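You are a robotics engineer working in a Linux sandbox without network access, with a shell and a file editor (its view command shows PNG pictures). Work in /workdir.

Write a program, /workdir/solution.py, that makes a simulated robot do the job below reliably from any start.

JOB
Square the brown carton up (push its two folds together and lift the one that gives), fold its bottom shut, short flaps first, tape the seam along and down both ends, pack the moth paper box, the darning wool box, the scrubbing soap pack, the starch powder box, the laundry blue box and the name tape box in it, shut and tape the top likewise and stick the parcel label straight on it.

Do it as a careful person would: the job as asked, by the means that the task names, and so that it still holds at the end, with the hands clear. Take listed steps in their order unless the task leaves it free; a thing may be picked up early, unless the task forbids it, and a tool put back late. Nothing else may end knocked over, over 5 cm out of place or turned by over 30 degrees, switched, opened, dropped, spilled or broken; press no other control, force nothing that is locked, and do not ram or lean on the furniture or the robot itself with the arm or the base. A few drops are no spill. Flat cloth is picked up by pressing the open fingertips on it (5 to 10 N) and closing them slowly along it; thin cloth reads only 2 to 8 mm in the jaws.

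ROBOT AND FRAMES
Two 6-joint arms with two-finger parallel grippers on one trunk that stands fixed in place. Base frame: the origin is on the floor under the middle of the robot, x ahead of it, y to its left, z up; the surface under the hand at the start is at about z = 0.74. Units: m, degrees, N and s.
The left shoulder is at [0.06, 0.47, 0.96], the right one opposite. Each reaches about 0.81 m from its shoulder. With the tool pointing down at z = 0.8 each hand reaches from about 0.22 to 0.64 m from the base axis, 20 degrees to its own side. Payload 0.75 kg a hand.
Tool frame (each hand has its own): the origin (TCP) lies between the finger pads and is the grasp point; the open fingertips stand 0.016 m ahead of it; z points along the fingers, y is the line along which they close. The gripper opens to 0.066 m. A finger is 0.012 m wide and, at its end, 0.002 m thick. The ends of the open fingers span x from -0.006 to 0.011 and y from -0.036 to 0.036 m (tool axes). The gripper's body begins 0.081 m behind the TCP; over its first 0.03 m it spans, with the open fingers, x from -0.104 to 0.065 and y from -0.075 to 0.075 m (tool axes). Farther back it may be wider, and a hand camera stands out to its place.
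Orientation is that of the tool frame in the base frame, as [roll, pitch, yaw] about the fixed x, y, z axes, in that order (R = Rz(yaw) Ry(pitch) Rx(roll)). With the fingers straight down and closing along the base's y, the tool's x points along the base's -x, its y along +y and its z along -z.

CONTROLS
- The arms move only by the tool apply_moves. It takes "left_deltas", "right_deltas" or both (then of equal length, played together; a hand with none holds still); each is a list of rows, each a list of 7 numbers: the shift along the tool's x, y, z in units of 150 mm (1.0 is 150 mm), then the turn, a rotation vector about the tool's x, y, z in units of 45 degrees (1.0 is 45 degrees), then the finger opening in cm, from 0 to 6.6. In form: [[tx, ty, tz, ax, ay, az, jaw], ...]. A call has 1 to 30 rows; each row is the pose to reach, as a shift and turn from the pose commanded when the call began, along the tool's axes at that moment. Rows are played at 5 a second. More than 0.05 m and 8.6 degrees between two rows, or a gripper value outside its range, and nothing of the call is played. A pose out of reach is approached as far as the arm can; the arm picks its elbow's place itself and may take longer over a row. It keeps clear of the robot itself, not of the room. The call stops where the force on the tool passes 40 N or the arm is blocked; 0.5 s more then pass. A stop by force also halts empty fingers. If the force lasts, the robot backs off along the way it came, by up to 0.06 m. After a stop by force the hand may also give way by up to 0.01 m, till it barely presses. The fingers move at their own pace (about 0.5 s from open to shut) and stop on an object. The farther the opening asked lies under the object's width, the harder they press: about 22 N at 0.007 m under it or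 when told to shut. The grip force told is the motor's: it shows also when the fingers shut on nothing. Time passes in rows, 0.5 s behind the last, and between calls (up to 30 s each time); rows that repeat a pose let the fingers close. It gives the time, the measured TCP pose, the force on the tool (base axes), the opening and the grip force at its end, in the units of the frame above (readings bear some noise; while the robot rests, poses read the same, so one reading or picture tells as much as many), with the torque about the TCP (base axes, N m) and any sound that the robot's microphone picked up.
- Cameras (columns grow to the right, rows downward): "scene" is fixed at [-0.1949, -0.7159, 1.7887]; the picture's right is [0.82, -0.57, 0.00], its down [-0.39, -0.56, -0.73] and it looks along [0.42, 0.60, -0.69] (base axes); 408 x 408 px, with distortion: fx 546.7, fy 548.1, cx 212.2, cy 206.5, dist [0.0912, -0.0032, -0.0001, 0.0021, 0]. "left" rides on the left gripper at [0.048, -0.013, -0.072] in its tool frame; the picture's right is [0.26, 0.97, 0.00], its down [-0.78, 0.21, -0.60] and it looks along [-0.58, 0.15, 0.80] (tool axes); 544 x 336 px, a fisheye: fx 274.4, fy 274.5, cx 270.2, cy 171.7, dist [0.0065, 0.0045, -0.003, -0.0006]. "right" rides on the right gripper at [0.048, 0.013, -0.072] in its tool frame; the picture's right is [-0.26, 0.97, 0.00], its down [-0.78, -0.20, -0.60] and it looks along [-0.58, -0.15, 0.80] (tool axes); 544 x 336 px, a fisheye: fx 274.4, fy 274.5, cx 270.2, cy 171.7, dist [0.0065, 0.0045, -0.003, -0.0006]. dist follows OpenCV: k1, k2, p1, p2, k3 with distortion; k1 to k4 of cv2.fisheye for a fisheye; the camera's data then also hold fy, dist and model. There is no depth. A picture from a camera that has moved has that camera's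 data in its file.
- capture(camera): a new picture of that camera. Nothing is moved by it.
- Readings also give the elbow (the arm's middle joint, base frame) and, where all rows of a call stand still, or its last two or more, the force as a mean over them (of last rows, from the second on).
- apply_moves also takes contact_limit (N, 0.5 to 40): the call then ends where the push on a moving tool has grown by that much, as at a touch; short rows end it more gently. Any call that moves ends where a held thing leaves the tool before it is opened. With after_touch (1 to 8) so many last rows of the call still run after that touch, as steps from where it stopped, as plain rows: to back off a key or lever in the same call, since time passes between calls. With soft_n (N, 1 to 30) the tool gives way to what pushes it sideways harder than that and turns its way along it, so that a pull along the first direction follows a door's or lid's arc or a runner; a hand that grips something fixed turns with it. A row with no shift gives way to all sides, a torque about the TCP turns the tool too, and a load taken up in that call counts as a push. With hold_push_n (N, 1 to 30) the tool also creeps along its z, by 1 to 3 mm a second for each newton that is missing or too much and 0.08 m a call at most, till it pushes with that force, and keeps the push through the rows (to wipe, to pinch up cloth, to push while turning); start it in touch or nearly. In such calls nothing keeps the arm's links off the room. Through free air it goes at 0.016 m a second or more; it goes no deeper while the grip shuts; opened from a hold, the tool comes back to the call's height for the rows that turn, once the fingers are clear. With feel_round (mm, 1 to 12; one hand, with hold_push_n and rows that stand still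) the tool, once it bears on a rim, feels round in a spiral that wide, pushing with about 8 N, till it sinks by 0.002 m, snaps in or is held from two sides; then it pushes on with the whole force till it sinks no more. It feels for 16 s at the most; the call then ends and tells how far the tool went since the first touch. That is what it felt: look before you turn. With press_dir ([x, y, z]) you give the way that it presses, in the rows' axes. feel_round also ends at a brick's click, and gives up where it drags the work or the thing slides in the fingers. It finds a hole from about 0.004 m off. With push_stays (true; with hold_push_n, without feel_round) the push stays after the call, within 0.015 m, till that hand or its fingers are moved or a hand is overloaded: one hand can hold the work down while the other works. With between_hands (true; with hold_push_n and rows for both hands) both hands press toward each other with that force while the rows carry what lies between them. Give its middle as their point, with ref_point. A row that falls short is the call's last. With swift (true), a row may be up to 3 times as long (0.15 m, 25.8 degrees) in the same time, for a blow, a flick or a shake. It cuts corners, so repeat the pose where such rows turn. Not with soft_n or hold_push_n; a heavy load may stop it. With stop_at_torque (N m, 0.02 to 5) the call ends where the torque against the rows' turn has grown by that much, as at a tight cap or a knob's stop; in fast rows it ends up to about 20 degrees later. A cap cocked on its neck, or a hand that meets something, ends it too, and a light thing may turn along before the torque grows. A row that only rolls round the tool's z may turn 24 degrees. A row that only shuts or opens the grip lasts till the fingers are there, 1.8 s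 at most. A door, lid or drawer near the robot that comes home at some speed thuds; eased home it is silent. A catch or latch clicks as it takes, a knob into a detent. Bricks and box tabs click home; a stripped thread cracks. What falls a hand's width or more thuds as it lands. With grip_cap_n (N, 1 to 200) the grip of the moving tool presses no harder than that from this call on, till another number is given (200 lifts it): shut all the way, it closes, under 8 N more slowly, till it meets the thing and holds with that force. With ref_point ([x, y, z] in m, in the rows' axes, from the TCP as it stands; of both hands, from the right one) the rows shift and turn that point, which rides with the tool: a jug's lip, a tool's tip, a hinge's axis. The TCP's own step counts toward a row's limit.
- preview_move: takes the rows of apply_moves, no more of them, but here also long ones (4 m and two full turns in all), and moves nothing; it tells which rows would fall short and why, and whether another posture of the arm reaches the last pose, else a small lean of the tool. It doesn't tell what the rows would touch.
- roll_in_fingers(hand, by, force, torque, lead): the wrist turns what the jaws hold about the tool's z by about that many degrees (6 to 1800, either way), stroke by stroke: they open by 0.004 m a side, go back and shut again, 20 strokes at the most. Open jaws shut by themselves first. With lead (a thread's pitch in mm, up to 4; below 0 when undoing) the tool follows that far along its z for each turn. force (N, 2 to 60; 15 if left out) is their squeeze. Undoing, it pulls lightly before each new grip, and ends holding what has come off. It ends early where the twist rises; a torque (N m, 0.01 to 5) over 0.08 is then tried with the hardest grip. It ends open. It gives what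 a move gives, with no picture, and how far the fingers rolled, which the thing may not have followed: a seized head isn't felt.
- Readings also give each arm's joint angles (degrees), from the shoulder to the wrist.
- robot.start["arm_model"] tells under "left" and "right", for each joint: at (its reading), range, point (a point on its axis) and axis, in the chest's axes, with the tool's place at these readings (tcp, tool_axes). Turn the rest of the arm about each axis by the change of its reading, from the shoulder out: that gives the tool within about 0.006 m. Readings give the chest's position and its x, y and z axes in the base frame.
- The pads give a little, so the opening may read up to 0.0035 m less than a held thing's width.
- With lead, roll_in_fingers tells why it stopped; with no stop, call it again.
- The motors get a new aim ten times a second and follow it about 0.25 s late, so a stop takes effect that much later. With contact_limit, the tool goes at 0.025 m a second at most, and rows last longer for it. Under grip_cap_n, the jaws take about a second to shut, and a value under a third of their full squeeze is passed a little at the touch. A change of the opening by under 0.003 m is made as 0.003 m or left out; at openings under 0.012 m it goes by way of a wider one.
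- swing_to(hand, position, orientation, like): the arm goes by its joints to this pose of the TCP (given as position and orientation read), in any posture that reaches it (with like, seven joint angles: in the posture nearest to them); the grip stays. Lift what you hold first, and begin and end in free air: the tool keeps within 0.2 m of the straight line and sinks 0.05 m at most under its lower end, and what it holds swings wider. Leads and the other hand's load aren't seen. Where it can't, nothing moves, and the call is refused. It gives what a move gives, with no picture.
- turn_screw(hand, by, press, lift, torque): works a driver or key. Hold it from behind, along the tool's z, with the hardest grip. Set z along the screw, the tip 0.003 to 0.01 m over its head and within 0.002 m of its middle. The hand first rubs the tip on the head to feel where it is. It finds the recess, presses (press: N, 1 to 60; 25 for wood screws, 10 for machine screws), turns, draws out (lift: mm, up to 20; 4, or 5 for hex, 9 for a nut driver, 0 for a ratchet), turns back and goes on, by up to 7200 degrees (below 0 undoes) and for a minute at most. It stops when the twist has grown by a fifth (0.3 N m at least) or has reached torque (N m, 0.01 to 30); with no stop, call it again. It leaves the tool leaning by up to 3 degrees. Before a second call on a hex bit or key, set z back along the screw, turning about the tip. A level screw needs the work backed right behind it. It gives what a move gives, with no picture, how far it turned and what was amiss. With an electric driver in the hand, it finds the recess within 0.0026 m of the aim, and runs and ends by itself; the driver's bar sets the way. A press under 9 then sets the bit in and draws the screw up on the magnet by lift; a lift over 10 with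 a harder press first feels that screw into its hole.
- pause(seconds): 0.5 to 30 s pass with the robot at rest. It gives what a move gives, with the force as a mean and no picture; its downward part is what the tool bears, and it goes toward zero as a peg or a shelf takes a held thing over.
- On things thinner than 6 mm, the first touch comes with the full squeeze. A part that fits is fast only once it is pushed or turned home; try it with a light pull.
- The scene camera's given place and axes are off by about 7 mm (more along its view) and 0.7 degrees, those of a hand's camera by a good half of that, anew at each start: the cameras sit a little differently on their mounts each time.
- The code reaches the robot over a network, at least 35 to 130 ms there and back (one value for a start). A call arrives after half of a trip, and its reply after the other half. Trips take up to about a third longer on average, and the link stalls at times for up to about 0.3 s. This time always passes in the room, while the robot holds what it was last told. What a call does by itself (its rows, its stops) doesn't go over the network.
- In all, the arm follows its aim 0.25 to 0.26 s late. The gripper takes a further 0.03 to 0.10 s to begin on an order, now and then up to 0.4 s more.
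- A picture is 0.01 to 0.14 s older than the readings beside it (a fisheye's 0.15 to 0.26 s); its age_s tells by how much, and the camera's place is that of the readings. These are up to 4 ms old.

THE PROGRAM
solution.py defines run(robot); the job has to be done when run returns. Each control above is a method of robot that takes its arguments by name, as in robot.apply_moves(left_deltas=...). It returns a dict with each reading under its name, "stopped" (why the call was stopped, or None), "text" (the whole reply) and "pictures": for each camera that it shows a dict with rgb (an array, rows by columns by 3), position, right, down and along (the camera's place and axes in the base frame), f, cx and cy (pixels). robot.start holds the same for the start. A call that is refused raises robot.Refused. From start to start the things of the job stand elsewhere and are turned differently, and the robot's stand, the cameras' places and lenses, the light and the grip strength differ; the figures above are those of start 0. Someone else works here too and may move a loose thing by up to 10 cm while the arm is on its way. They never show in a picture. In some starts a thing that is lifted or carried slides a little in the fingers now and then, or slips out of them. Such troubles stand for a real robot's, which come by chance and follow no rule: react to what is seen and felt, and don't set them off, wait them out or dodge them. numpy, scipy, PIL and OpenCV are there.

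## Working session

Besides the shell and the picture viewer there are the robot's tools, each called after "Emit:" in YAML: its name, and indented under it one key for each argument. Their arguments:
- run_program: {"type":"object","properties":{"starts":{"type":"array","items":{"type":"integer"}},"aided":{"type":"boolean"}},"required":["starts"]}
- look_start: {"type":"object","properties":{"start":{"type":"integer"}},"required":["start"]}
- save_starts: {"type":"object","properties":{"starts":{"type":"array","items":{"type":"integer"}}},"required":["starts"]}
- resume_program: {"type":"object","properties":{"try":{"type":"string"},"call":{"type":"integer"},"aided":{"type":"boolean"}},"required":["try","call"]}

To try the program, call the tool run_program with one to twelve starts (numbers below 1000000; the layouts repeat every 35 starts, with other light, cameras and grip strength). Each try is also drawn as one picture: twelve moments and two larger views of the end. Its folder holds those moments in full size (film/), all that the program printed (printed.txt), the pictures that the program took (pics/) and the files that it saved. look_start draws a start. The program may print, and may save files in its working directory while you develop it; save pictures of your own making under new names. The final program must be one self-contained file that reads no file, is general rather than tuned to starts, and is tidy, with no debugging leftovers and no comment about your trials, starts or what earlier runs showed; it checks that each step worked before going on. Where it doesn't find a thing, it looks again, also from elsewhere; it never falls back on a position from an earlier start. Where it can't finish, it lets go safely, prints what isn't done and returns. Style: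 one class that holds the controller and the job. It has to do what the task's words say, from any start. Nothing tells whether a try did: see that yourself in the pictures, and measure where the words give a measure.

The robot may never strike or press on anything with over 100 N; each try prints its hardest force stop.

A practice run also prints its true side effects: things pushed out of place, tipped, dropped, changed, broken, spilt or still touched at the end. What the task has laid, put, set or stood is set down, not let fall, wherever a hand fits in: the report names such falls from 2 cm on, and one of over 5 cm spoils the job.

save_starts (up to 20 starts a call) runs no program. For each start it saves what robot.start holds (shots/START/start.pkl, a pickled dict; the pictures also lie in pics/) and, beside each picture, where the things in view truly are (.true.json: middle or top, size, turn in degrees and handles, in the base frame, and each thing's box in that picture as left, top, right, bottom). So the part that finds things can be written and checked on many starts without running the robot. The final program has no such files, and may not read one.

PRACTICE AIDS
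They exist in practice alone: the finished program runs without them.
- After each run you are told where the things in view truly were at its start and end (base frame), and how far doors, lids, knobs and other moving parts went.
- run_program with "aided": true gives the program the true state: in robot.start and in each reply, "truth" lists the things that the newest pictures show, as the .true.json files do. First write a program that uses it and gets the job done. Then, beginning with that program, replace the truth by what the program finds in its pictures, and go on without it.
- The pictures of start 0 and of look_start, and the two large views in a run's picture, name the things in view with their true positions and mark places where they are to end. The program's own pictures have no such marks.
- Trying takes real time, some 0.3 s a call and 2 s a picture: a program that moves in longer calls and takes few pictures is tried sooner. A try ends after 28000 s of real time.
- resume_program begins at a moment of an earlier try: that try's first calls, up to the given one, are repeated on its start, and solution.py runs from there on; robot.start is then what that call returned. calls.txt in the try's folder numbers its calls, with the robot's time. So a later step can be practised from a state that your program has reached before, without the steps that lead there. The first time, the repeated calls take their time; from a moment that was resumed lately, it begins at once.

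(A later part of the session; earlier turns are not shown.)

```bash
cd /workdir; cat src/00_head.py src/35_poses.py src/40_control.py
```

```text
"""Square up, tape, pack, shut and label a carton with two arms."""
import itertools
import re
from collections import namedtuple
from functools import partial
from types import SimpleNamespace

import cv2
import numpy as np
from scipy.spatial.distance import cdist
from scipy.spatial.transform import Rotation

HANDS = ("left", "right")
OTHER = {"left": "right", "right": "left"}
X, Y, UP = np.eye(3)
ZERO = np.zeros(3)
TABLE, BOARD_TOP = 0.74, 1.07

# A waypoint: TCP position, tool axes, opening (cm) and wanted push (N). None keeps the last value.
Aim = namedtuple("Aim", "p R jaw push", defaults=(None, None, None, None))


class Failed(Exception):
    """A step of the job did not work."""


# ---------------------------------------------------------------- geometry

def vec(*values):
    return np.array(values, float)


def unit(v):
    return np.asarray(v, float) / np.linalg.norm(v)


def turn(axis, degrees):
    return cv2.Rodrigues(unit(axis) * np.radians(degrees))[0]


def rx(degrees):
    return turn((1, 0, 0), degrees)


def ry(degrees):
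    return turn((0, 1, 0), degrees)


def rz(degrees):
    return turn((0, 0, 1), degrees)


def rotvec(R):
    """Rotation vector in degrees."""
    return np.degrees(Rotation.from_matrix(R).as_rotvec())


def from_rotvec(degrees):
    return cv2.Rodrigues(np.radians(np.asarray(degrees, float)))[0]


def axes(z, y):
    """Tool axes with the fingers along z, closing as nearly as possible along y."""
    z = unit(z)
    y = unit(y - z * np.dot(y, z))
    return np.column_stack([np.cross(y, z), y, z])


def sind(degrees):
    return np.sin(np.radians(degrees))


def cosd(degrees):
    return np.cos(np.radians(degrees))


def wrap(degrees, period=360):
    return (degrees + period / 2) % period - period / 2


def heading(v):
    return np.degrees(np.arctan2(v[1], v[0]))


def aim(point, R, offset, jaw=None, push=None):
    """The waypoint that puts the tool's point `offset` at `point`."""
    return Aim(point - R @ np.asarray(offset, float), R, jaw, push)


def placed(path, x, y, yaw):
    """Waypoints given in the frame of a thing that stands on the table, in the base frame."""
    if not isinstance(path, Aim):
        return [placed(point, x, y, yaw) for point in path]
    R = rz(yaw)
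    return Aim(R @ path.p + (x, y, TABLE), R @ path.R, path.jaw, R @ (ZERO if path.push is None else path.push))


def raised(point, height, jaw=None):
    return point._replace(p=point.p + height * UP, jaw=point.jaw if jaw is None else jaw)


def pair(stages):
    """The two hands' paths from stages that hold a waypoint for each."""
    return [list(path) for path in zip(*stages)]


def leaning(degrees):
    """Tool axes with the fingers down and toward +x, the hand's camera on the +x side."""
    return axes(vec(sind(degrees), 0, -cosd(degrees)), -Y)


DOWN = axes(-UP, Y)


# ---------------------------------------------------------------- the hands' poses at the things
# All are in the frame of the thing: on the table under its middle, x along its length. Those at the carton
# are for the left hand at its -x end; turned by 180 degrees they serve the right hand.

def fold_aims(yaw, left, right, leans=(0, 0), push=ZERO):
    """The shut fingertips at these points of the base frame, at the two folds of the flat carton."""
    return (aim(left, rz(yaw) @ leaning(18 + leans[0]) @ rz(180), TIP_EDGE, 0, 0.85 * push),
            aim(right, rz(yaw + 180) @ leaning(22 + leans[1]) @ rz(180), TIP_EDGE, 0, -push))


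def fork_aim(wall, force):
    """The right hand's open fingers astride the right fold; the frame lies at the left fold."""
    lean, jaw = np.interp(wall, (90, 135), (38, 24)), 0.03
    corner = vec(LONG + 2 * CARD * sind(wall) + SHORT * cosd(wall), 0, 2 * CARD + SHORT * sind(wall))
    tips = corner - jaw / 2 * vec(cosd(lean) + 2 * sind(lean) / np.tan(np.radians(max(wall, 90 - lean))), 0, sind(lean))
    push = vec(np.interp(wall, (60, 90), (4, 2)), 0, np.interp(wall, (60, 90), (1.5, 8)))
    return aim(tips, rz(180) @ leaning(lean) @ rz(-90), TIP, 100 * jaw, -force * push)


def squeeze_aim(hand, attitude, roll, hold, height, gap=0.0, force=0.0):
    """Open fingers on a short wall; `hold` is their place on it in the carton's axes."""
    side = rz(180 * HANDS.index(hand))
    tilt = np.interp(attitude, (INVERTED, LYING, UPRIGHT), (10, 0, 17))
    point = rx(attitude) @ hold + height * UP - side @ X * (LONG / 2 + CARD + gap)
    return aim(point, rx(attitude + roll) @ side @ ry(tilt) @ axes(X, Y), TIP, 4.5, side @ X * force)


def short_flap_aim(hinge, angle, radius=0.06, force=0.0):
    """The shut fingertips on the outside of a short flap."""
    outside = vec(-cosd(angle), 0, sind(angle))
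    point = vec(0.0015 - LONG / 2, 0, hinge) + radius * vec(sind(angle), 0, cosd(angle)) + 0.004 * outside
    return aim(point, leaning(np.interp(angle, (120, 150), (20, 3))), TIP, 0, -outside * force)


def holding_aim(hinge, angle, force=0.0):
    """The same beside the seam, with the hand beyond the carton's end, where a long flap can pass it."""
    point = short_flap_aim(hinge, angle, 0.045, force)
    return aim(point.p + point.R @ TIP + 0.035 * Y, leaning(55), TIP, 0, point.push)


def long_flap_aim(hinge, angle, side, force=0.0, gap=0.0, skew=0.0):
    """The shut fingers on the far long flap, outside it (side 1) or inside (-1).

    Their flank bears on its edge while it is steep, their tips on its face after that. Where it leans
    outward, the hand is skewed to reach round it."""
    along, face = vec(0, -sind(angle), cosd(angle)), side * vec(0, cosd(angle), sind(angle))
    twist = rz(np.interp(angle, (-30, 0), (skew, 0)))
    on_edge = FLAP * along + twist @ (0.02 * (X - UP)) + side * (0.016 + gap) * Y
    on_face = 0.06 * along + 0.003 * face
    point = vec(0, SHORT / 2 - 0.0015, hinge) + on_edge + np.clip((side * angle - 35) / 45, 0, 1) * (on_face - on_edge)
    return aim(point, twist @ leaning(45), TIP, 0, -force * vec(0, 0.6 * face[1], max(face[2], 0.3)))


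def couple_aims(azimuth, distance, lever, height):
    """Two fingertips on opposite walls, off their middles; the left one's wall faces `azimuth`."""
    point = rz(azimuth) @ vec(distance, lever, 0)
    return [aim(side * point + height * UP, axes(vec(0, -side, -1), side * X), TIP, 0) for side in (1, -1)]


# Held by its handle, the gun sinks nose down till the handle lies on the camera's housing.
GUN_GRIP, GUN_DROOP = Aim(vec(-0.055, -0.0175, 0.026), DOWN, 5.0), 41
GUN_IN_TOOL = ry(GUN_DROOP) @ DOWN
GUN_ROLLER = vec(0.146, -0.051, 0.026)


def in_fingers(points, seat):
    """Points of the held gun in the tool frame; `seat` is how far it has swung and slid along and across."""
    return (points - GUN_GRIP.p + (seat[1], 0, seat[2])) @ (ry(seat[0]) @ GUN_IN_TOOL).T


def roller_aim(point, slope, seat, push=ZERO):
    """The gun's roller at a point; it travels toward -x, the handle `slope` degrees up from there."""
    nose, flank = vec(cosd(slope), 0, -sind(slope)), vec(sind(slope), 0, cosd(slope))
    return aim(point, np.column_stack([nose, flank, np.cross(nose, flank)]) @ GUN_IN_TOOL.T, in_fingers(GUN_ROLLER, seat), 0, push)


def gun_way_down(pose):
    """The gun's nose is set down first, and its handle is lowered about it."""
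    arc = [Aim(GUN_GRIP.p + 0.2 * vec(1 - cosd(angle), 0, sind(angle)), DOWN, 0) for angle in (GUN_DROOP, 30, 20, 10, 0)]
    return placed([raised(arc[0], 0.07), raised(arc[0], 0.02), *arc], *pose)


def gun_way_up(end, along, lean, flip):
    """The way to a grip near the free end of the gun's handle, and on till the gun hangs from it."""
    R, level = rz(heading(along)) @ ry(-lean) @ DOWN @ rz(flip), unit(along * (1, 1, 0))
    point = np.maximum(end + 0.02 * along + 0.003 * UP, (-1, -1, TABLE + 0.023))
    return [Aim(point + ahead * level + up * UP, R, jaw)
            for ahead, up, jaw in ((0, 0.11, 6), (0, 0.04, 6), (0, 0, 6), (0.05, 0.17, 0), (0.18, 0.33, 0))]


def gun_way_over(flip, pose):
    """The hanging gun's nose is set down, and is dragged a little while the handle is lowered."""
    arc = [Aim(vec(0.19 - 0.325 * cosd(angle), -0.0175, 0.287 * sind(angle) + 0.026 * cosd(angle)), ry(-30) @ DOWN @ rz(flip), 0)
           for angle in (82, 70, 55, 40, 25, 12, 0)]
    return placed([raised(arc[0], 0.05), *arc], *pose)


def item_grip(block, lean, offset=0.0, flip=0):
    """Fingers across an item, `offset` along it and leaning toward its -x end, or the other way round."""
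    depth = min(0.02, block.top - TABLE - 0.009)
    point = aim(vec(offset, 0, block.top - TABLE - depth), ry(-lean) @ DOWN, TIP)
    return Aim(rz(flip) @ point.p, rz(flip) @ point.R, min(6.6, 100 * block.size[1] + 2.2))


def rake_way(block, hand, face, lean, hook, pull):
    """The shut fingertips hook behind one face of an item, or else press on its top, and pull it."""
    out, top = rz(block.yaw + face) @ X, vec(*block.centre[:2], block.top)
    behind = hook * (block.size[face % 180 > 0] / 2 + 0.008 + 0.009 * np.tan(np.radians(lean + 13)))
    bearing = rz(heading(top - SHOULDER[hand]))
    return [aim(top + along * out + up * UP, bearing @ leaning(lean - less) @ rz(180), TIP, 0) for along, up, less in (
        (0, 0.08, 0), (behind, 0.02, 0), (behind, -0.009 * hook, 0),
        (behind - 0.008 - pull, -0.009 * hook, 200 * pull), (behind - pull, 0.07, 200 * pull))]


def label_way_off(skew, pitch, roll):
    """Fingers above and below the label's free end, at its middle or, skewed, at a corner, and the way off the feeder."""
    pinch = aim(vec(-0.045, -0.0006 * skew, FEEDER_TOP), rz(skew) @ ry(pitch) @ axes(X, roll * UP), TIP, 2.4 / cosd(pitch - 20))
    return [pinch._replace(p=pinch.p + by) for by in (-0.035 * rz(skew) @ X, ZERO, vec(-0.03, 0, 0.01), vec(-0.03, 0, 0.08))]


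def label_way_down(skew, roll):
    """The label's hanging end meets the carton's top first, and the rest is lowered about it."""
    R = ry(22 + abs(skew) / 5) @ rz(skew) @ axes(X, roll * UP)
    return [aim(vec(0.057 - 0.102 * cosd(angle), -0.0006 * skew, SHUT_HEIGHT + 0.102 * sind(angle) + up), R, TIP, 0)
            for angle, up in ((36, 0.04), (36, 0.005), (30, 0), (20, 0), (10, 0), (4, 0))]


# The items' places in the carton, in the order of the job: along it, across it, and the height of what lies below.
# The flat ones lie at the left end, so that the short flap there can be bent far down.
SLOTS = dict(zip(ITEMS, ((-0.05, -0.04, 0), (0.05, -0.04, 0), (0.05, 0.04, 0),
                         (0.053, -0.043, 0.03), (0.053, 0.043, 0.034), (-0.05, 0.04, 0))))


def packing_grip(hand, name, block, flip):
    """The grip that keeps a hand clear of the carton's ends and of the items in it."""
    along = -SIDE[hand] * SLOTS[name][0]
    if along > 0 and name == list(ITEMS)[-1]:
        grip = item_grip(block, 4, -0.01, flip)
        return grip._replace(R=grip.R @ rz(180))
    return item_grip(block, 15 + 140 * along, -0.4 * along, flip)


def way_in(grip, pose):
    """The way to a grip, from where the hand's camera sees the thing."""
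    back = 0.02 * grip.R[:, 0] - 0.09 * grip.R[:, 2]
    return placed([grip._replace(p=grip.p + (*back[:2], 0.09)), raised(grip, 0.035), grip], *pose)


class Packer:
    """The controller of both arms and the steps of the job."""

    def __init__(self, robot):
        self.robot = robot
        self.now = robot.start
        self.arm = {hand: SimpleNamespace(jaw=6.6, load=None, held=NOTHING, thing=None, put_back=None, fault=np.zeros(12))
                    for hand in HANDS}
        self.blocks = {"table": Block(vec(0.6, 0), 0, (3, 3), TABLE + 0.08),
                       "stand": Block(vec(-0.2, 0), 0, (0.74, 1.4), TABLE + 0.09),
                       "board": Block(vec(0.85, 0), 0, (0.4, 1.0), BOARD_TOP)}
        self.carton = SimpleNamespace(pose=None, attitude=LYING, wall=2.0, flaps=np.zeros((2, 4)), seen=np.zeros((2, 4)))
        self.free = self.bench = self.gun_home = self.gun_place = None
        self.cameras, self.heard, self.stranded = {}, [], set()
        for hand in HANDS:
            self.rest(hand)
            if hand in self.now.get("pictures", {}):
                view = view_of(hand, self.reading(hand), self.now["pictures"][hand])
                self.cameras[hand] = view.eye, view.mount

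    # ------------------------------------------------------------ motion

    def call(self, name, **arguments):
        reply = getattr(self.robot, name)(**arguments)
        if "left_position" in reply:
            self.now = reply
        self.heard += re.findall(r"heard: (.*)", reply["text"])
        return reply

    def reading(self, hand):
        """The joint angles as they read; the tool's pose tells them more finely."""
        q = np.delete(vec(*self.now[hand + "_joint angles"]), 2)
        R = Rotation.from_euler("xyz", self.now[hand + "_orientation"], degrees=True).as_matrix()
        return nearest(hand, q, vec(*self.now[hand + "_position"]), R) if abs(q[4]) > 8 else q

    def joints(self, hand):
        return self.reading(hand) + self.arm[hand].fault[:6]

    def pose(self, hand):
        return forward(hand, self.joints(hand))

    def point(self, hand, offset):
        p, R = self.pose(hand)
        return p + R @ np.asarray(offset, float)

    def width(self, hand):
        return self.now[hand + "_width"]

    def rest(self, hand):
        """Take the place where the arm has come to rest as its goal."""
        arm = self.arm[hand]
        arm.p, arm.R = self.pose(hand)
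        arm.q, arm.push, arm.way, arm.trim = self.joints(hand), ZERO, np.zeros(6), np.zeros(6)
        arm.command = self.lead(hand, arm.q, arm.way, arm.push)

    def lead(self, hand, q, way, push):
        """The pose to command so that the soft joints come to rest at q and press with `push`."""
        arm = self.arm[hand]
        give = sag(hand, q)
        if arm.load is not None:
            give = give + yielding(hand, q, -UP * arm.load[0], arm.load[1])
        friction = JOINT_FRICTION + FRICTION_PER_SAG * np.abs(give)
        return forward(hand, q - arm.fault[:6] - give + way * friction + yielding(hand, q, push) + arm.trim)

    def play(self, tracks, **options):
        """Play rows of (joint angles, opening, push) for one or both hands; tells why they were stopped."""
        commands, origins = {hand: [] for hand in tracks}, []
        for index, rows in enumerate(zip(*tracks.values())):
            last = {hand: (commands[hand] or [self.arm[hand].command])[-1] for hand in tracks}
            goal = {}
            for hand, (q, jaw, push) in zip(tracks, rows):
                arm = self.arm[hand]
                arm.way = np.clip(arm.way + np.clip(2 * (q - arm.q) / 0.3, -2, 2), -1, 1)
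                arm.q, arm.jaw, arm.push = q, jaw, push
                goal[hand] = self.lead(hand, q, arm.way, push)
            spin = {hand: rotvec(last[hand][1].T @ goal[hand][1]) for hand in tracks}
            count = max(1 + int(max(np.linalg.norm(goal[hand][0] - last[hand][0]) / 0.049,
                                    np.linalg.norm(spin[hand]) / 8.4)) for hand in tracks)
            origins += [index] * count
            for hand in tracks:
                p, R = last[hand][:2]
                commands[hand] += [(p + t * (goal[hand][0] - p), R @ from_rotvec(t * spin[hand]), self.arm[hand].jaw)
                                   for t in np.arange(1, count + 1) / count]
        for first in range(0, len(origins), 30):
            rows = {}
            for hand in tracks:
                arm, part = self.arm[hand], commands[hand][first:first + 30]
                p, R = arm.command
                rows[hand + "_deltas"] = [[*map(float, R.T @ (there - p) / 0.15),
                                           *map(float, rotvec(R.T @ turned) / 45), float(jaw)]
                                          for there, turned, jaw in part]
                arm.command = part[-1][:2]
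                arm.p, arm.R = forward(hand, arm.q)
            reply = self.call("apply_moves", **rows, **options)
            stopped = reply["stopped"] or ("out of reach" in reply["text"] and "out of reach")
            if stopped:
                done = origins[first + int(re.search(r"row (\d+)", reply["text"] + " row 1")[1]) - 1]
                return self.resume({hand: track[max(done, 1):] for hand, track in tracks.items()}, stopped, options)
        return None

    def check_hold(self, hand):
        if self.arm[hand].thing and self.width(hand) < 0.012:
            raise Failed(f"the {self.arm[hand].thing} slipped out")

    def resume(self, tracks, stopped, options):
        """A stop halts both arms. The rest of the rows is played if empty fingers only lost touch with a thing."""
        goals = {hand: (arm.q, arm.jaw, arm.push) for hand, arm in self.arm.items() if hand not in tracks}
        for hand in HANDS:
            self.rest(hand)
            self.check_hold(hand)
        for hand, goal in goals.items():
            if goal[2].any():
                self.play({hand: [goal]})
        if "held thing" in stopped and not any(len(arm.held) for arm in self.arm.values()):
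            return self.play(tracks, **options)
        if "passed its limit" in stopped:
            raise Failed("a hand ran into something")
        return stopped

    def move(self, left=None, right=None, step=0.03, swivel=5.5, **options):
        """Move one or both hands in straight lines through a waypoint each, or through lists of equal length."""
        paths = {hand: [path] if isinstance(path, Aim) else path
                 for hand, path in zip(HANDS, (left, right)) if path is not None}
        tracks = {hand: [] for hand in paths}
        last = {hand: Aim(arm.p, arm.R, arm.jaw, arm.push) for hand, arm in self.arm.items() if hand in paths}
        for aims in zip(*paths.values()):
            goal = {hand: Aim(*(old if new is None else new for old, new in zip(last[hand], target)))
                    for hand, target in zip(paths, aims)}
            spin = {hand: rotvec(last[hand].R.T @ goal[hand].R) for hand in paths}
            count = max(1, *(int(np.ceil(max(np.linalg.norm(goal[hand].p - last[hand].p) / step,
                                             np.linalg.norm(spin[hand]) / swivel,
                                             np.linalg.norm(goal[hand].push - last[hand].push) / 3) - 1e-6))
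                             for hand in paths))
            for hand, track in tracks.items():
                a, b = last[hand], goal[hand]
                for t in np.arange(1, count + 1) / count:
                    q = nearest(hand, track[-1][0] if track else self.arm[hand].q,
                                a.p + t * (b.p - a.p), a.R @ from_rotvec(t * spin[hand]))
                    track.append((q, b.jaw, a.push + t * (b.push - a.push)))
            last = goal
        return self.play(tracks, **options)

    def go(self, hand, path, **options):
        return self.move(**{hand: path}, **options)

    def shift(self, hand, by, jaw=None, push=None, **options):
        return self.go(hand, Aim(self.arm[hand].p + by, None, jaw, push), **options)

    def room(self, hand, q):
        """How far an arm and what it holds stay from the other arm, from its own shoulder and from each block."""
        arm, other = self.arm[hand], self.arm[OTHER[hand]]
        points, others = body(hand, q, arm.jaw, arm.held), body(OTHER[hand], other.q, other.jaw, other.held)
        return np.append(cdist(points, others).min() - 0.04, clearances(hand, points, self.blocks.values()))

    def route(self, hand, goal):
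        """What a way through free air lacks in room, and its corners in joint angles."""
        arm, ways = self.arm[hand], []

        def bent(q, like):
            return vec(*q[:4], arm.fault[4] + np.copysign(20.5, like[4]), q[5])

        starts = [arm.q] if abs(arm.q[4]) > 12 else [bent(arm.q, goal), bent(arm.q, -goal)]
        start = max(starts, key=lambda q: min(0.03, *self.room(hand, q)))
        for lifts in itertools.product((0, 12, 25, 40), repeat=2):
            first, last = (q - vec(0, np.clip(q[1] + 95, 0, lift), 0, 0, 0, 0) for q, lift in zip((start, goal), lifts))
            if start[4] * goal[4] > 0:
                ways.append([start, first, last, goal])
            for station in (first[:3], last[:3], READY):
                before, after = (np.concatenate([station, q[3:]]) for q in (start, goal))
                if start[4] * goal[4] > 0:
                    ways.append([start, first, before, after, last, goal])
                    continue
                for q in (before, after):  # the wrist is stretched in a step of its own
                    ways.append([start, first, before, bent(q, start), bent(q, goal), after, last, goal])
        wanted = np.minimum(0.03, np.minimum(self.room(hand, start), self.room(hand, goal)) - 0.004)
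        best = np.inf, None
        for way in sorted(ways, key=lambda way: sweep(np.diff(way, axis=0)).sum()):
            lack = 0
            for q in (q for a, b in zip(way, way[1:]) for q in np.linspace(a, b, 2 + int(sweep(b - a) / 4))[1:]):
                lack = max(lack, (wanted - self.room(hand, q)).max())
                if lack >= best[0]:
                    break
            best = min(best, (lack, [arm.q, *way]), key=lambda pair: pair[0])
            if lack <= 0:
                break
        return best

    def travel(self, left=None, right=None):
        """Go through free air to given joint angles or to the start of a path. An idle hand makes way."""
        for hand, target in zip(HANDS, (left, right)):
            if target is None:
                continue
            arm, other = self.arm[hand], self.arm[OTHER[hand]]
            if not isinstance(target, np.ndarray):
                arm.jaw = arm.jaw if target[0].jaw is None else target[0].jaw
                easy, target = posture(hand, target)
                if easy < -0.7:
                    raise Failed(f"the {hand} hand does not reach")
            idle = not other.push.any() and not len(other.held) and (hand == "left" or left is None)
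            lack, way = self.route(hand, target)
            if idle and target is not ASIDE and (lack > 0.01 or self.room(hand, target)[0] < 0.03):
                self.withdraw(OTHER[hand])
                way = self.route(hand, target)[1]
            stopped = self.follow(hand, way)
            for _ in range(2):
                if stopped == "out of reach":
                    stopped = self.follow(hand, self.route(hand, target)[1])
            if stopped:
                raise Failed(f"the {hand} arm was held up on its way: {stopped}")

    def follow(self, hand, way):
        """Go straight from corner to corner in joint angles; no row falls where the wrist is stretched."""
        arm, track = self.arm[hand], []
        for a, b in zip(way, way[1:]):
            poses = [forward(hand, q) for q in np.linspace(a, b, 13)]
            pace = max(max(np.linalg.norm(end[0] - begin[0]) / 0.044, np.linalg.norm(rotvec(begin[1].T @ end[1])) / 7.5)
                       for begin, end in zip(poses, poses[1:]))
            count = int(np.ceil(max(12 * pace, np.abs(b - a).max() / 8) - 1e-6))
            track += list(np.linspace(a, b, 1 + (5 if a[4] * b[4] < 0 else count)))[1:]
        arm.trim = np.zeros(6)
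        stopped = self.play({hand: [(q, arm.jaw, ZERO) for q in track + [way[-1]] * 2]})
        arm.command = self.lead(hand, self.joints(hand), arm.way, ZERO)
        return stopped

    def withdraw(self, hand):
        if sweep(self.arm[hand].q - ASIDE) > 5:
            self.travel(**{hand: ASIDE})

    def settle(self, *hands, tolerance=0.0012, tries=2):
        """Take out what the joints lack of their goal."""
        for _ in range(tries):
            tracks = {}
            for hand in hands:
                arm = self.arm[hand]
                if np.linalg.norm(arm.p - self.pose(hand)[0]) > tolerance:
                    lack = arm.q - self.joints(hand)
                    lack[np.abs(lack) < 0.08] = 0
                    arm.way = np.clip(arm.way + SLACK * np.sign(lack), -1, 1)
                    arm.trim = np.clip(arm.trim + 0.8 * lack, -3, 3)
                    tracks[hand] = [(arm.q, arm.jaw, arm.push)] * 2
            if not tracks:
                return
            self.play(tracks)

    def grip(self, hand, jaw, rows=4, **options):
        return self.go(hand, [Aim(jaw=jaw)] * rows, **options)

    def touch(self, hand, by, limit=5):
        """Move until the tool meets something; tells whether it did."""
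        return bool(self.shift(hand, by, step=0.004, contact_limit=limit))
```

```bash
cd /workdir; cat src/50_sight.py; cat src/60_job.py
```

```text
    # ------------------------------------------------------------ seeing

    def capture(self, hand):
        picture = self.call("capture", camera=hand)["pictures"][hand]
        return place(view_of(hand, self.reading(hand), picture), self.arm[hand].fault)

    def viewpoints(self, hand, target, distance, slants, turns, rolls):
        """Joint angles from which a hand's camera sees the target above the fingers."""
        eye, mount = self.cameras[hand]
        home = heading(SHOULDER[hand] - target)
        for slant, turned, roll in itertools.product(slants, turns, rolls):
            look = rz(home + turned) @ ry(slant) @ axes(-UP, X) @ rz(roll)
            R = look @ rx(-10) @ mount.T
            easy, q = posture(hand, [aim(target - distance * look[:, 2], R, eye)])
            if easy > 0.6 and q[4] > 0 and self.room(hand, q)[1:].min() > 0.03:
                yield q

    def view_from(self, hand, q):
        self.arm[hand].jaw = 6.6
        self.travel(**{hand: q})
        return self.capture(hand)

    def look(self, hand, target, distance=0.38, slants=(15, 30, 45), turns=(0, -25, 25), rolls=range(0, 360, 45)):
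        """A view of the target from the posture that is nearest."""
        options = (list(self.viewpoints(hand, target, distance, slants, turns, rolls))
                   or list(self.viewpoints(hand, target, distance + 0.06, (10, 30, 50), (0, -40, 40), range(0, 360, 45))))
        if not options:
            raise Failed(f"the {hand} camera has no view of {np.round(target, 2)}")
        return self.view_from(hand, min(options, key=lambda q: sweep(q - self.arm[hand].q)))

    def tour(self, hand, target, count=7):
        """Views of the target from postures that differ as much as they can."""
        options = list(self.viewpoints(hand, target, 0.37, (5, 25, 42), (-70, -35, 0, 35, 70), range(0, 360, 30)))
        chosen = [self.arm[hand].q]
        for _ in range(count):
            chosen.append(max(options, key=lambda q: min(np.linalg.norm((q - other) * JOINT_SWEEP) for other in chosen)))
        chosen, views = chosen[1:], []
        while chosen:
            chosen.sort(key=lambda q: sweep(q - self.arm[hand].q))
            views.append(self.view_from(hand, chosen.pop(0)))
        return views

    def calibrate(self):
        """Find the flat carton, and from many views of it how far each arm is from its readings."""
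        flat = resting(carton_plates(LYING, self.carton.wall, self.carton.flaps))
        for attempt in range(3):
            views = [self.look(hand, vec(0.44, y, TABLE), 0.42, (10 + 10 * attempt, 30), (0,))
                     for hand, y in zip(HANDS, (0.15, -0.05))]
            cells = largest(chart(views, "carton") > 0.4)
            if len(cells) < 1500:
                continue
            for hand in HANDS:
                self.withdraw(OTHER[hand])
                views += self.tour(hand, cells.mean(axis=0))
            middle, size, angle = cv2.minAreaRect(np.float32(largest(chart(views, "carton") > 0.5)[:, :2]))
            yaw = wrap(angle + 90 * (size[0] > size[1]), 180) - 90

            def shape(x):
                for view in views:
                    place(view, x[3:].reshape(2, 12)[HANDS.index(view.hand)])
                return set_down(flat, *x[:3])

            _, x = fit(views, "carton", shape, [vec(*middle, yaw, *np.zeros(24))], vec(0.03, 0.03, 10, *FAULT_SPREAD, *FAULT_SPREAD))
            if np.median([agreement([view], "carton", shape(x)) for view in views]) > 0.8 and min(
                    agreement([view], "carton", shape(x)) for view in views) > 0.55:
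                for hand, fault in zip(HANDS, x[3:].reshape(2, 12)):
                    self.arm[hand].fault, self.arm[hand].q = fault, self.arm[hand].q + fault[:6]
                    self.arm[hand].p, self.arm[hand].R = forward(hand, self.arm[hand].q)
                self.expect(pose=x[:3])
                return views
        raise Failed("the flat carton was not found")

    def survey(self):
        """Find the things, the board, the free part of the table and a place on it to work at."""
        views = self.calibrate()
        for hand, x, y in (("right", 0.42, -0.5), ("right", 0.55, -0.35), ("left", 0.42, 0.55), ("left", 0.55, 0.35)):
            views.append(self.look(hand, vec(x, y, TABLE), 0.42, (10, 25), (0,)))
        carton = under(self.blocks["carton"])
        self.free = chart(views, "table") > 0.3
        middle = np.abs(MAP[0, :, 1]) < 0.5
        edge = MAP[np.argmax((self.free & ~carton)[:, middle].sum(axis=1) > 0.6 * (~carton)[:, middle].sum(axis=1)), 0, 0]
        self.free = shrunk(grown(self.free | carton, 5), 5) & (MAP[..., 0] > edge)
        self.bench = vec(max(0.38, edge + 0.07), 0.015, -86)
        white = (chart(views, "white") > 0.3) & ~self.free & (MAP[..., 0] > 0.6)
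        board = largest(cv2.morphologyEx(np.uint8(grown(white, 3)), cv2.MORPH_OPEN, np.ones((3, 50), np.uint8)) > 0)
        if len(board):
            foot = board[board[:, 0] < board[:, 0].min() + 0.03]
            low, high = foot.min(axis=0), foot.max(axis=0)
            self.blocks["board"] = Block(vec(low[0] + 0.15, (low[1] + high[1]) / 2), 0, (0.3, high[1] - low[1]), BOARD_TOP)
        for name in (GUN, LABEL, *ITEMS):
            if not any(self.accept(name, recognise(group, name)) for group in (views, *([view] for view in views[::-1]))):
                self.seek(name)
        self.blocks["table"] = self.blocks["table"]._replace(top=TABLE)
        self.gun_home = self.gun_place = self.blocks[GUN]
        self.free |= hulls(self.free) & np.any([under(self.blocks[name], 0.03) for name in (GUN, *ITEMS)], axis=0)

    def accept(self, name, block):
        """Note where a thing was seen, unless that is off the table or it was mistaken for a part of another."""
        if block is None or not on_map(hulls(self.free), block.centre[None])[0] or name != GUN and any(
                self.blocks[other].distances(block.centre[None])[0] < -0.02 for other in (GUN, "board", "carton") if other in self.blocks):
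            return False
        self.blocks[name] = block
        if name == LABEL:
            self.blocks["feeder"] = block._replace(centre=block.centre + 0.0256 * rz(block.yaw)[:, 0], size=(0.118, 0.12))
        return True

    def search(self, name):
        """Views in which a thing may show: first of where it was, then of all the table."""
        known = self.blocks.get(name)
        near = known.centre if known else vec(0.45, 0.4 if name in ITEMS else -0.4, TABLE)
        others = [vec(x, y, TABLE) for x in (0.38, 0.58) for y in (-0.55, -0.33, -0.11, 0.11, 0.33, 0.55)]
        for index, target in enumerate([near, near] + sorted(others, key=lambda other: np.linalg.norm(other - near))):
            yield self.look(HANDS[int(target[1] < 0)], target, rolls=range(index % 2 * 90, 360, 180))

    def spot(self, name):
        """Whether a thing is found on the table."""
        return any(self.accept(name, recognise([view], name, self.blocks.get(name))) for view in self.search(name))

    def seek(self, name):
        if not self.spot(name):
            raise Failed(f"the {name} was not found")

    def seek_gun(self):
        """Find the gun; gives None if it lies on its plate, else the free end and the direction of its handle."""
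        for view in self.search(GUN):
            if self.accept(GUN, recognise([view], GUN, self.blocks[GUN])):
                return None
            handle, views = find_handle([view]), []
            for turned in (-50, 50, 0):
                if handle and handle[0][1] < 0.15:
                    views.append(self.look("right", handle[0] + 0.08 * handle[1], 0.36, (20, 35), (turned, turned / 2)))
                    handle = find_handle(views)
            if views and self.accept(GUN, recognise(views, GUN)):
                return None
            if views and handle:
                self.blocks[GUN] = Block(handle[0] + 0.15 * handle[1], heading(handle[1]), GUN_SIZE[:2], handle[0][2] + 0.08)
                return handle
        raise Failed("the tape gun was not found")

    def see_seat(self):
        """How far the held gun has swung and slid in the fingers, as the left camera sees it."""
        p, R = self.pose("right")
        for turned in (12, 30):
            view = self.look("left", p + R @ in_fingers(ZERO, ZERO), 0.33, (45, 60), (turned,))
            score, seat = fit([view], "gun", lambda seat: [p + in_fingers(corners, seat) @ R.T for corners in GUN_SHAPE],
                              [vec(0, 0.005, 0), vec(8, 0.025, 0), vec(-10, 0, 0), vec(0, 0.05, 0)], vec(8, 0.015, 0.005), 0.85)
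            if score > 0.7:
                return seat - (0, np.clip(seat[1], -0.01, 0.01), 0)
        return ZERO

    def expect(self, **state):
        """Note the state of the carton."""
        carton = self.carton
        vars(carton).update(state)
        corners = resting(carton_plates(carton.attitude, carton.wall, carton.flaps)).reshape(-1, 3)
        self.blocks["carton"] = Block(vec(*carton.pose[:2], TABLE), carton.pose[2], 2 * np.abs(corners[:, :2]).max(axis=0),
                                      TABLE + corners[:, 2].max())

    def see_carton(self, walls=(), attitudes=()):
        """Measure the carton's place and the angles of its walls and of the flaps that are up; gives the views.

        If it is not as expected, these other wall angles and attitudes are tried."""
        carton = self.carton
        guesses = [carton.flaps] + [carton.seen] * bool(np.abs(carton.flaps - carton.seen).max() > 15)
        for attempt in range(3):
            middle = vec(*carton.pose[:2], (TABLE + self.blocks["carton"].top) / 2)
            views = [self.look(hand, middle, 0.4 + 0.02 * attempt, (25, 40), ((0, -25, 25), (-40,), (40,))[attempt])
                     for hand in HANDS]
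            poses = [carton.pose] + [(*spot, carton.pose[2] + turned) for turned in (0, -35, 35, 80)
                                     for spot in spots(views, "carton", middle[2] - TABLE, len(views))]
            starts = [(*pose, wall) for pose in poses for wall in (carton.wall, *walls)]
            for attitude in (carton.attitude, *attitudes):
                score, pose, wall, flaps = max((measure_carton(views, attitude, starts, flaps) for flaps in guesses),
                                               key=lambda option: option[0])
                if score > 0.8:
                    self.expect(pose=pose, attitude=attitude, wall=wall, flaps=flaps, seen=flaps.copy())
                    return views
        raise Failed("the carton is not as it should be")

    # ------------------------------------------------------------ taking and putting down

    def obstacles(self, *ignored):
        return [block for name, block in self.blocks.items() if name not in ignored]

    def attempt(self, step, *arguments):
        """Do a step; after a mishap clear the hands. Tells whether it worked."""
        try:
            step(*arguments)
            return True
        except Failed as trouble:
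            print(f"Mishap: {trouble}.")
            if step != self.let_go:
                self.insist(self.let_go)
            return False

    def insist(self, step, *arguments, tries=5):
        if not any(self.attempt(step, *arguments) for _ in range(tries - 1)):
            step(*arguments)

    def let_go(self):
        """Stop pressing, lift the hands and put back what they hold; what they have lost is looked for below them."""
        for hand, arm in self.arm.items():
            self.rest(hand)
            if arm.thing and self.width(hand) < 0.012:
                self.blocks[arm.thing] = self.blocks[arm.thing]._replace(centre=vec(*arm.p[:2], TABLE))
            if not arm.thing or self.width(hand) < 0.012:
                self.hold(hand)
        for hand, arm in self.arm.items():
            if arm.p[2] < TABLE + 0.25:
                self.shift(hand, 0.08 * UP - 0.03 * arm.R[:, 2] * (1, 1, 0), step=0.015)
        for arm in self.arm.values():
            if arm.thing:
                arm.put_back()

    def hold(self, hand, thing=None, points=NOTHING, put_back=None, load=None):
        """Note what a hand holds: its points in the tool frame, how to put it back, and its weight with its middle."""
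        vars(self.arm[hand]).update(thing=thing, held=points, put_back=put_back, load=load)

    def confirm(self, name, hand):
        """Measure a thing from where the hand is; it has to be about where it was planned for."""
        before = self.blocks[name]
        if not self.accept(name, recognise([self.capture(hand)], name, before)):
            self.seek(name)
        block = self.blocks[name]
        if np.linalg.norm(block.centre - before.centre) > 0.025 or abs(wrap(block.yaw - before.yaw)) > 12 or block.size != before.size:
            raise Failed(f"the {name} has moved")
        return block

    def take(self, name, hand, grip, width, force):
        self.withdraw(OTHER[hand])
        self.travel(**{hand: [point._replace(jaw=6.6) for point in way_in(grip, self.blocks[name].pose)]})
        _, above, there = way_in(grip, self.confirm(name, hand).pose)
        self.go(hand, above)
        self.settle(hand)
        if self.go(hand, there, step=0.005, contact_limit=12):
            raise Failed(f"the fingers met something beside the {name}")
        self.settle(hand)
        self.grip(hand, 0, 8, grip_cap_n=force)
        if abs(self.width(hand) - width) > 0.006:
            self.grip(hand, grip.jaw)
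            raise Failed(f"the {name} was not gripped")

    def release(self, hand, jaw):
        self.hold(hand)
        self.grip(hand, jaw)

    def lower(self, hand, point):
        """Set down what a hand holds, at this waypoint or where it meets something before it."""
        self.settle(hand)
        self.go(hand, point._replace(jaw=None), step=0.005, contact_limit=7)

    def take_item(self, name, hand, grip):
        self.take(name, hand, grip, self.blocks[name].size[1], 10)
        block = self.blocks[name]
        corners = resting(cuboid((*block.size, block.top - TABLE)))
        self.hold(hand, name, (corners - grip.p) @ grip.R, partial(self.put_item, name, hand, grip, block))
        self.shift(hand, 0.1 * UP, step=0.02)
        self.check_hold(hand)

    def put_item(self, name, hand, grip, block):
        high, _, there = path = way_in(grip._replace(jaw=0), block.pose)
        self.travel(**{hand: path})
        self.go(hand, [path[1], raised(there, 0.012)])
        self.check_hold(hand)
        self.lower(hand, raised(there, -0.002))
        self.release(hand, grip.jaw)
        self.blocks[name] = block
        self.go(hand, [raised(there, 0.035, grip.jaw), raised(high, 0, grip.jaw)])

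    def take_gun(self):
        self.take(GUN, "right", GUN_GRIP, HANDLE_SIZE[1] + 0.001, 200)
        outline = vec((0.2, 0, 0), (0.2, -0.04, 0), (0.1, 0.07, 0), (0.1, -0.045, 0), (-0.1, 0, 0)) @ GUN_IN_TOOL.T
        self.hold("right", GUN, outline, self.put_gun, (3.5, 0.085 * GUN_IN_TOOL[:, 0]))
        if not self.shift("right", 0.05 * UP, step=0.006):
            self.shift("right", 0.16 * UP, step=0.012)
        self.check_hold("right")

    def put_gun(self):
        path = gun_way_down(self.gun_place.pose)
        self.travel(right=path)
        self.go("right", path[1])
        self.check_hold("right")
        self.settle("right")
        self.go("right", path[2:], step=0.01)
        self.release("right", GUN_GRIP.jaw)
        self.blocks[GUN] = self.gun_place
        self.shift("right", 0.12 * UP)

    def carry_gun(self):
        self.take_gun()
        self.put_gun()

    def right_gun(self, end, along, over):
        """Lift the fallen gun by the end of its handle till it hangs, and lay it down on this or its other side."""
        blocks = self.obstacles(GUN)
        easy, lean, flip = max((merit("right", gun_way_up(end, along, lean, flip)[:3], blocks) - abs(lean) / 100, lean, flip)
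                               for lean in range(-45, 46, 15) for flip in (0, 180))
        if easy < -0.9:
            raise Failed("the tape gun is out of reach")
        up, down = gun_way_up(end, along, lean, flip), partial(gun_way_over, flip + 180 * over)
        place = self.plan_gun_place(down, (0.06, 0.035, 0.01))
        self.withdraw("left")
        self.travel(right=up[:3])
        self.go("right", up[1])
        self.settle("right")
        self.go("right", up[2], step=0.005, contact_limit=10)
        self.grip("right", 0, 8, grip_cap_n=200)
        if not 0.014 < self.width("right") < 0.04:
            self.grip("right", 6)
            raise Failed("the handle of the tape gun was not gripped")
        self.hold("right", GUN, cuboid((0.08, 0.12, 0.18), 0.19 * UP), partial(self.lay_gun, down(place.pose), place), (3.5, 0.1 * UP))
        self.go("right", up[3:], step=0.012)
        self.arm["right"].put_back()

    def lay_gun(self, path, place):
        """Lay the hanging gun down; if it comes down on its edge, it is rolled so that it tips over."""
        self.travel(right=path)
        self.go("right", path[1:-1], step=0.012)
        self.check_hold("right")
        R = turn(rz(place.yaw) @ X, 45 * (self.width("right") > 0.026)) @ path[-1].R
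        self.go("right", Aim(R=R))
        self.lower("right", path[-1]._replace(R=R))
        self.release("right", 6)
        self.blocks[GUN] = place
        self.shift("right", -0.1 * R[:, 2], step=0.015)

    def stow_gun(self):
        """Bring the gun to its place, wherever and however it lies."""
        for _ in range(9):
            handle = self.seek_gun()
            gun, place = self.blocks[GUN], self.gun_place
            if handle:
                self.attempt(self.right_gun, *handle, True)
            elif np.linalg.norm(gun.centre - place.centre) < 0.028 and abs(wrap(gun.yaw - place.yaw)) < 14:
                return
            elif merit("right", way_in(GUN_GRIP, gun.pose), self.obstacles(GUN)) > -0.5:
                self.attempt(self.carry_gun)
            else:
                end = set_down([GUN_SHAPE[0][:4].mean(axis=0)], *gun.pose)[0]
                self.attempt(self.right_gun, end, rz(gun.yaw) @ X, False)
        raise Failed("the tape gun does not stay in its place")

    # ------------------------------------------------------------ making room

    def in_the_way(self, block):
        """Whether a block stands where the carton or the hands at it will pass, or before an item that is hard to reach."""
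        carton, bench = self.carton, self.bench
        places = [Block(bench, bench[2], (0.36, 0.34), TABLE), Block(bench, bench[2], (0.54, 0.12), TABLE)]
        if carton.attitude == LYING and carton.wall < 45:
            middle, yaw = vec(*carton.pose[:2], 0), self.squaring_yaw()
            if yaw != carton.pose[2]:
                places += [Block(middle, between, (0.5, 0.29), TABLE) for between in np.linspace(carton.pose[2], yaw, 4)]
            squared = vec(*(middle - 0.02 * rz(yaw)[:, 0])[:2], yaw)
            hands = np.interp(block.top - TABLE, (0.038, 0.058), (0.52, 0.65)), 0.09
            places += [Block(middle - 0.025 * rz(yaw)[:, 1] + slid, yaw, hands, TABLE) for slid in (ZERO, self.squaring_slide(yaw))]
            places += [Block(pose, pose[2], (0.29, 0.3), TABLE) for pose in np.linspace(squared, bench, 5)]
        for far in (self.blocks[name] for name in self.stranded if self.blocks[name].size != block.size):
            inward = unit((SHOULDER["left"] - far.centre) * (1, 1, 0))
            places.append(Block(far.centre + 0.09 * inward, heading(inward), (0.18, 0.12), TABLE))
        return any(block.gap(place) < 0 for place in places)

    def vacant(self, block, ignored, margin):
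        """Whether a block would stand on the free table, away from all things and from where the carton needs room."""
        points = block.footprint()
        return (on_map(self.free, points).mean() > 0.9
                and all(other.distances(points).min() > margin for other in self.obstacles("table", ignored))
                and not self.in_the_way(block))

    def packing_choice(self, name, block):
        """The merit, hand and grip with which an item is best taken to be packed."""
        blocks = self.obstacles(name, "carton") + [Block(self.bench, self.bench[2], (0.27, 0.29), TABLE + 0.19)]
        grips = [(hand, packing_grip(hand, name, block, flip)) for hand in HANDS for flip in (0, 180)]
        return max(((merit(hand, way_in(grip, block.pose), blocks), hand, grip) for hand, grip in grips),
                   key=lambda option: option[0])

    def plan_move(self, name):
        """A hand, a grip and a place for an item from which it is easy to pack; None if there are none."""
        block, blocks = self.blocks[name], self.obstacles(name)
        grips = [(merit(hand, way_in(grip, block.pose), blocks) - abs(lean) / 200 + 5 * offset, hand, grip)
                 for hand in HANDS for lean in range(-48, 65, 8) for offset in (0, -0.022) for flip in (0, 180)
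                 for grip in [item_grip(block, lean, offset, flip)]]
        grips = [option[1:] for option in sorted(grips, key=lambda option: -option[0])[:4] if option[0] > 0]
        places = [vec(x, y, TABLE) for x in np.arange(0.3, 0.67, 0.03) for y in np.arange(-0.66, 0.7, 0.03)]
        places.sort(key=lambda place: np.linalg.norm(place - vec(0.45, np.copysign(0.42, place[1]), TABLE)) + (place[1] < 0))
        for margin, (hand, grip), place in itertools.product((0.05, 0.03), grips, places):
            for turned in (0, -30, 30, -60, 60, 90, -90) if np.linalg.norm(place - SHOULDER[hand]) < 0.7 else ():
                there = block._replace(centre=place, yaw=heading(place - SHOULDER[hand]) + turned - heading(-grip.R[:, 0]))
                if (self.vacant(there, name, margin) and merit(hand, way_in(grip, there.pose), blocks) > 0.7
                        and self.packing_choice(name, there)[0] > 0.8):
                    return hand, grip, there
        return None

    def plan_rake(self, name):
        """A hand and how it pulls an item toward its shoulder; None if there is no way to."""
        block, blocks = self.blocks[name], self.obstacles(name)
        for hook, pull, hand, face in itertools.product((1, 0), (0.09, 0.06, 0.035), HANDS, (0, 90, 180, 270)):
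            out, away = rz(block.yaw + face) @ X, (block.centre - SHOULDER[hand]) * (1, 1, 0)
            lane = [block._replace(centre=block.centre - share * pull * out) for share in (0.5, 1)]
            if (out @ unit(away) > 0.5 and np.linalg.norm(away - pull * out) > 0.52
                    and all(part.gap(other) > 0 for part in lane for other in self.obstacles(name, "table"))):
                for lean in range(20, 51, 6) if hook else (40, 46):
                    if merit(hand, rake_way(block, hand, face, lean, hook, pull), blocks) > 0.2:
                        return hand, face, lean, hook, pull
        return None

    def rake(self, name, hand, *how):
        self.withdraw(OTHER[hand])
        self.look(hand, self.blocks[name].centre, 0.32)
        block = self.confirm(name, hand)
        path = rake_way(block, hand, *how)
        self.travel(**{hand: path})
        self.go(hand, path[1])
        self.settle(hand)
        on_top = self.go(hand, path[2], step=0.005, contact_limit=8) or not how[2]
        self.go(hand, Aim(push=-7 * UP * bool(on_top)))
        self.go(hand, Aim(self.arm[hand].p + path[3].p - path[2].p, path[3].R), step=0.006)
        self.go(hand, path[4]._replace(push=ZERO))
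        self.blocks[name] = block._replace(centre=block.centre - how[3] * rz(block.yaw + how[0]) @ X)
        self.seek(name)

    def ready(self, name):
        block = self.blocks[name]
        return not self.in_the_way(block) and self.packing_choice(name, block)[0] > 0.4

    def improve(self, name):
        """Move an item to a better place, or pull it nearer; tells whether there was a way to."""
        plan = self.plan_move(name)
        if plan:
            self.take_item(name, *plan[:2])
            self.put_item(name, *plan)
            return True
        plan = self.plan_rake(name)
        if plan:
            self.rake(name, *plan)
        return bool(plan)

    def plan_gun_place(self, way_down, margins):
        """The free place nearest to the gun's home that this way down leads to."""
        home, blocks = self.gun_home, self.obstacles(GUN)
        options = [home._replace(centre=vec(x, y, TABLE), yaw=yaw) for x in np.arange(0.3, 0.7, 0.03)
                   for y in np.arange(-0.75, -0.2, 0.03) for yaw in range(-135, 136, 15)]
        options.sort(key=lambda there: np.linalg.norm(there.centre - home.centre) + abs(there.yaw - home.yaw) / 600)
        for margin, there in itertools.product(margins, options):
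            if self.vacant(there, GUN, margin) and all(merit("right", way(there.pose), blocks) > 0.5 for way in (gun_way_down, way_down)):
                return there
        raise Failed("there is no room for the tape gun")

    def make_room(self):
        """Move aside what is in the carton's way, and bring near what could not be packed from where it is."""
        if self.in_the_way(self.gun_place):
            self.gun_place = self.plan_gun_place(gun_way_down, (0.03, 0.018, 0.008))
        if self.in_the_way(self.blocks[GUN]):
            self.stow_gun()
        for _ in range(18):
            names = sorted((name for name in ITEMS if name in self.blocks and not self.ready(name)),
                           key=lambda name: np.linalg.norm(self.blocks[name].centre - SHOULDER["left"]))
            self.stranded &= set(names)
            if not any(map(self.improve, names)):
                far = {name for name in names if self.packing_choice(name, self.blocks[name])[0] < 0}
                if far <= self.stranded:
                    return
                self.stranded |= far
```

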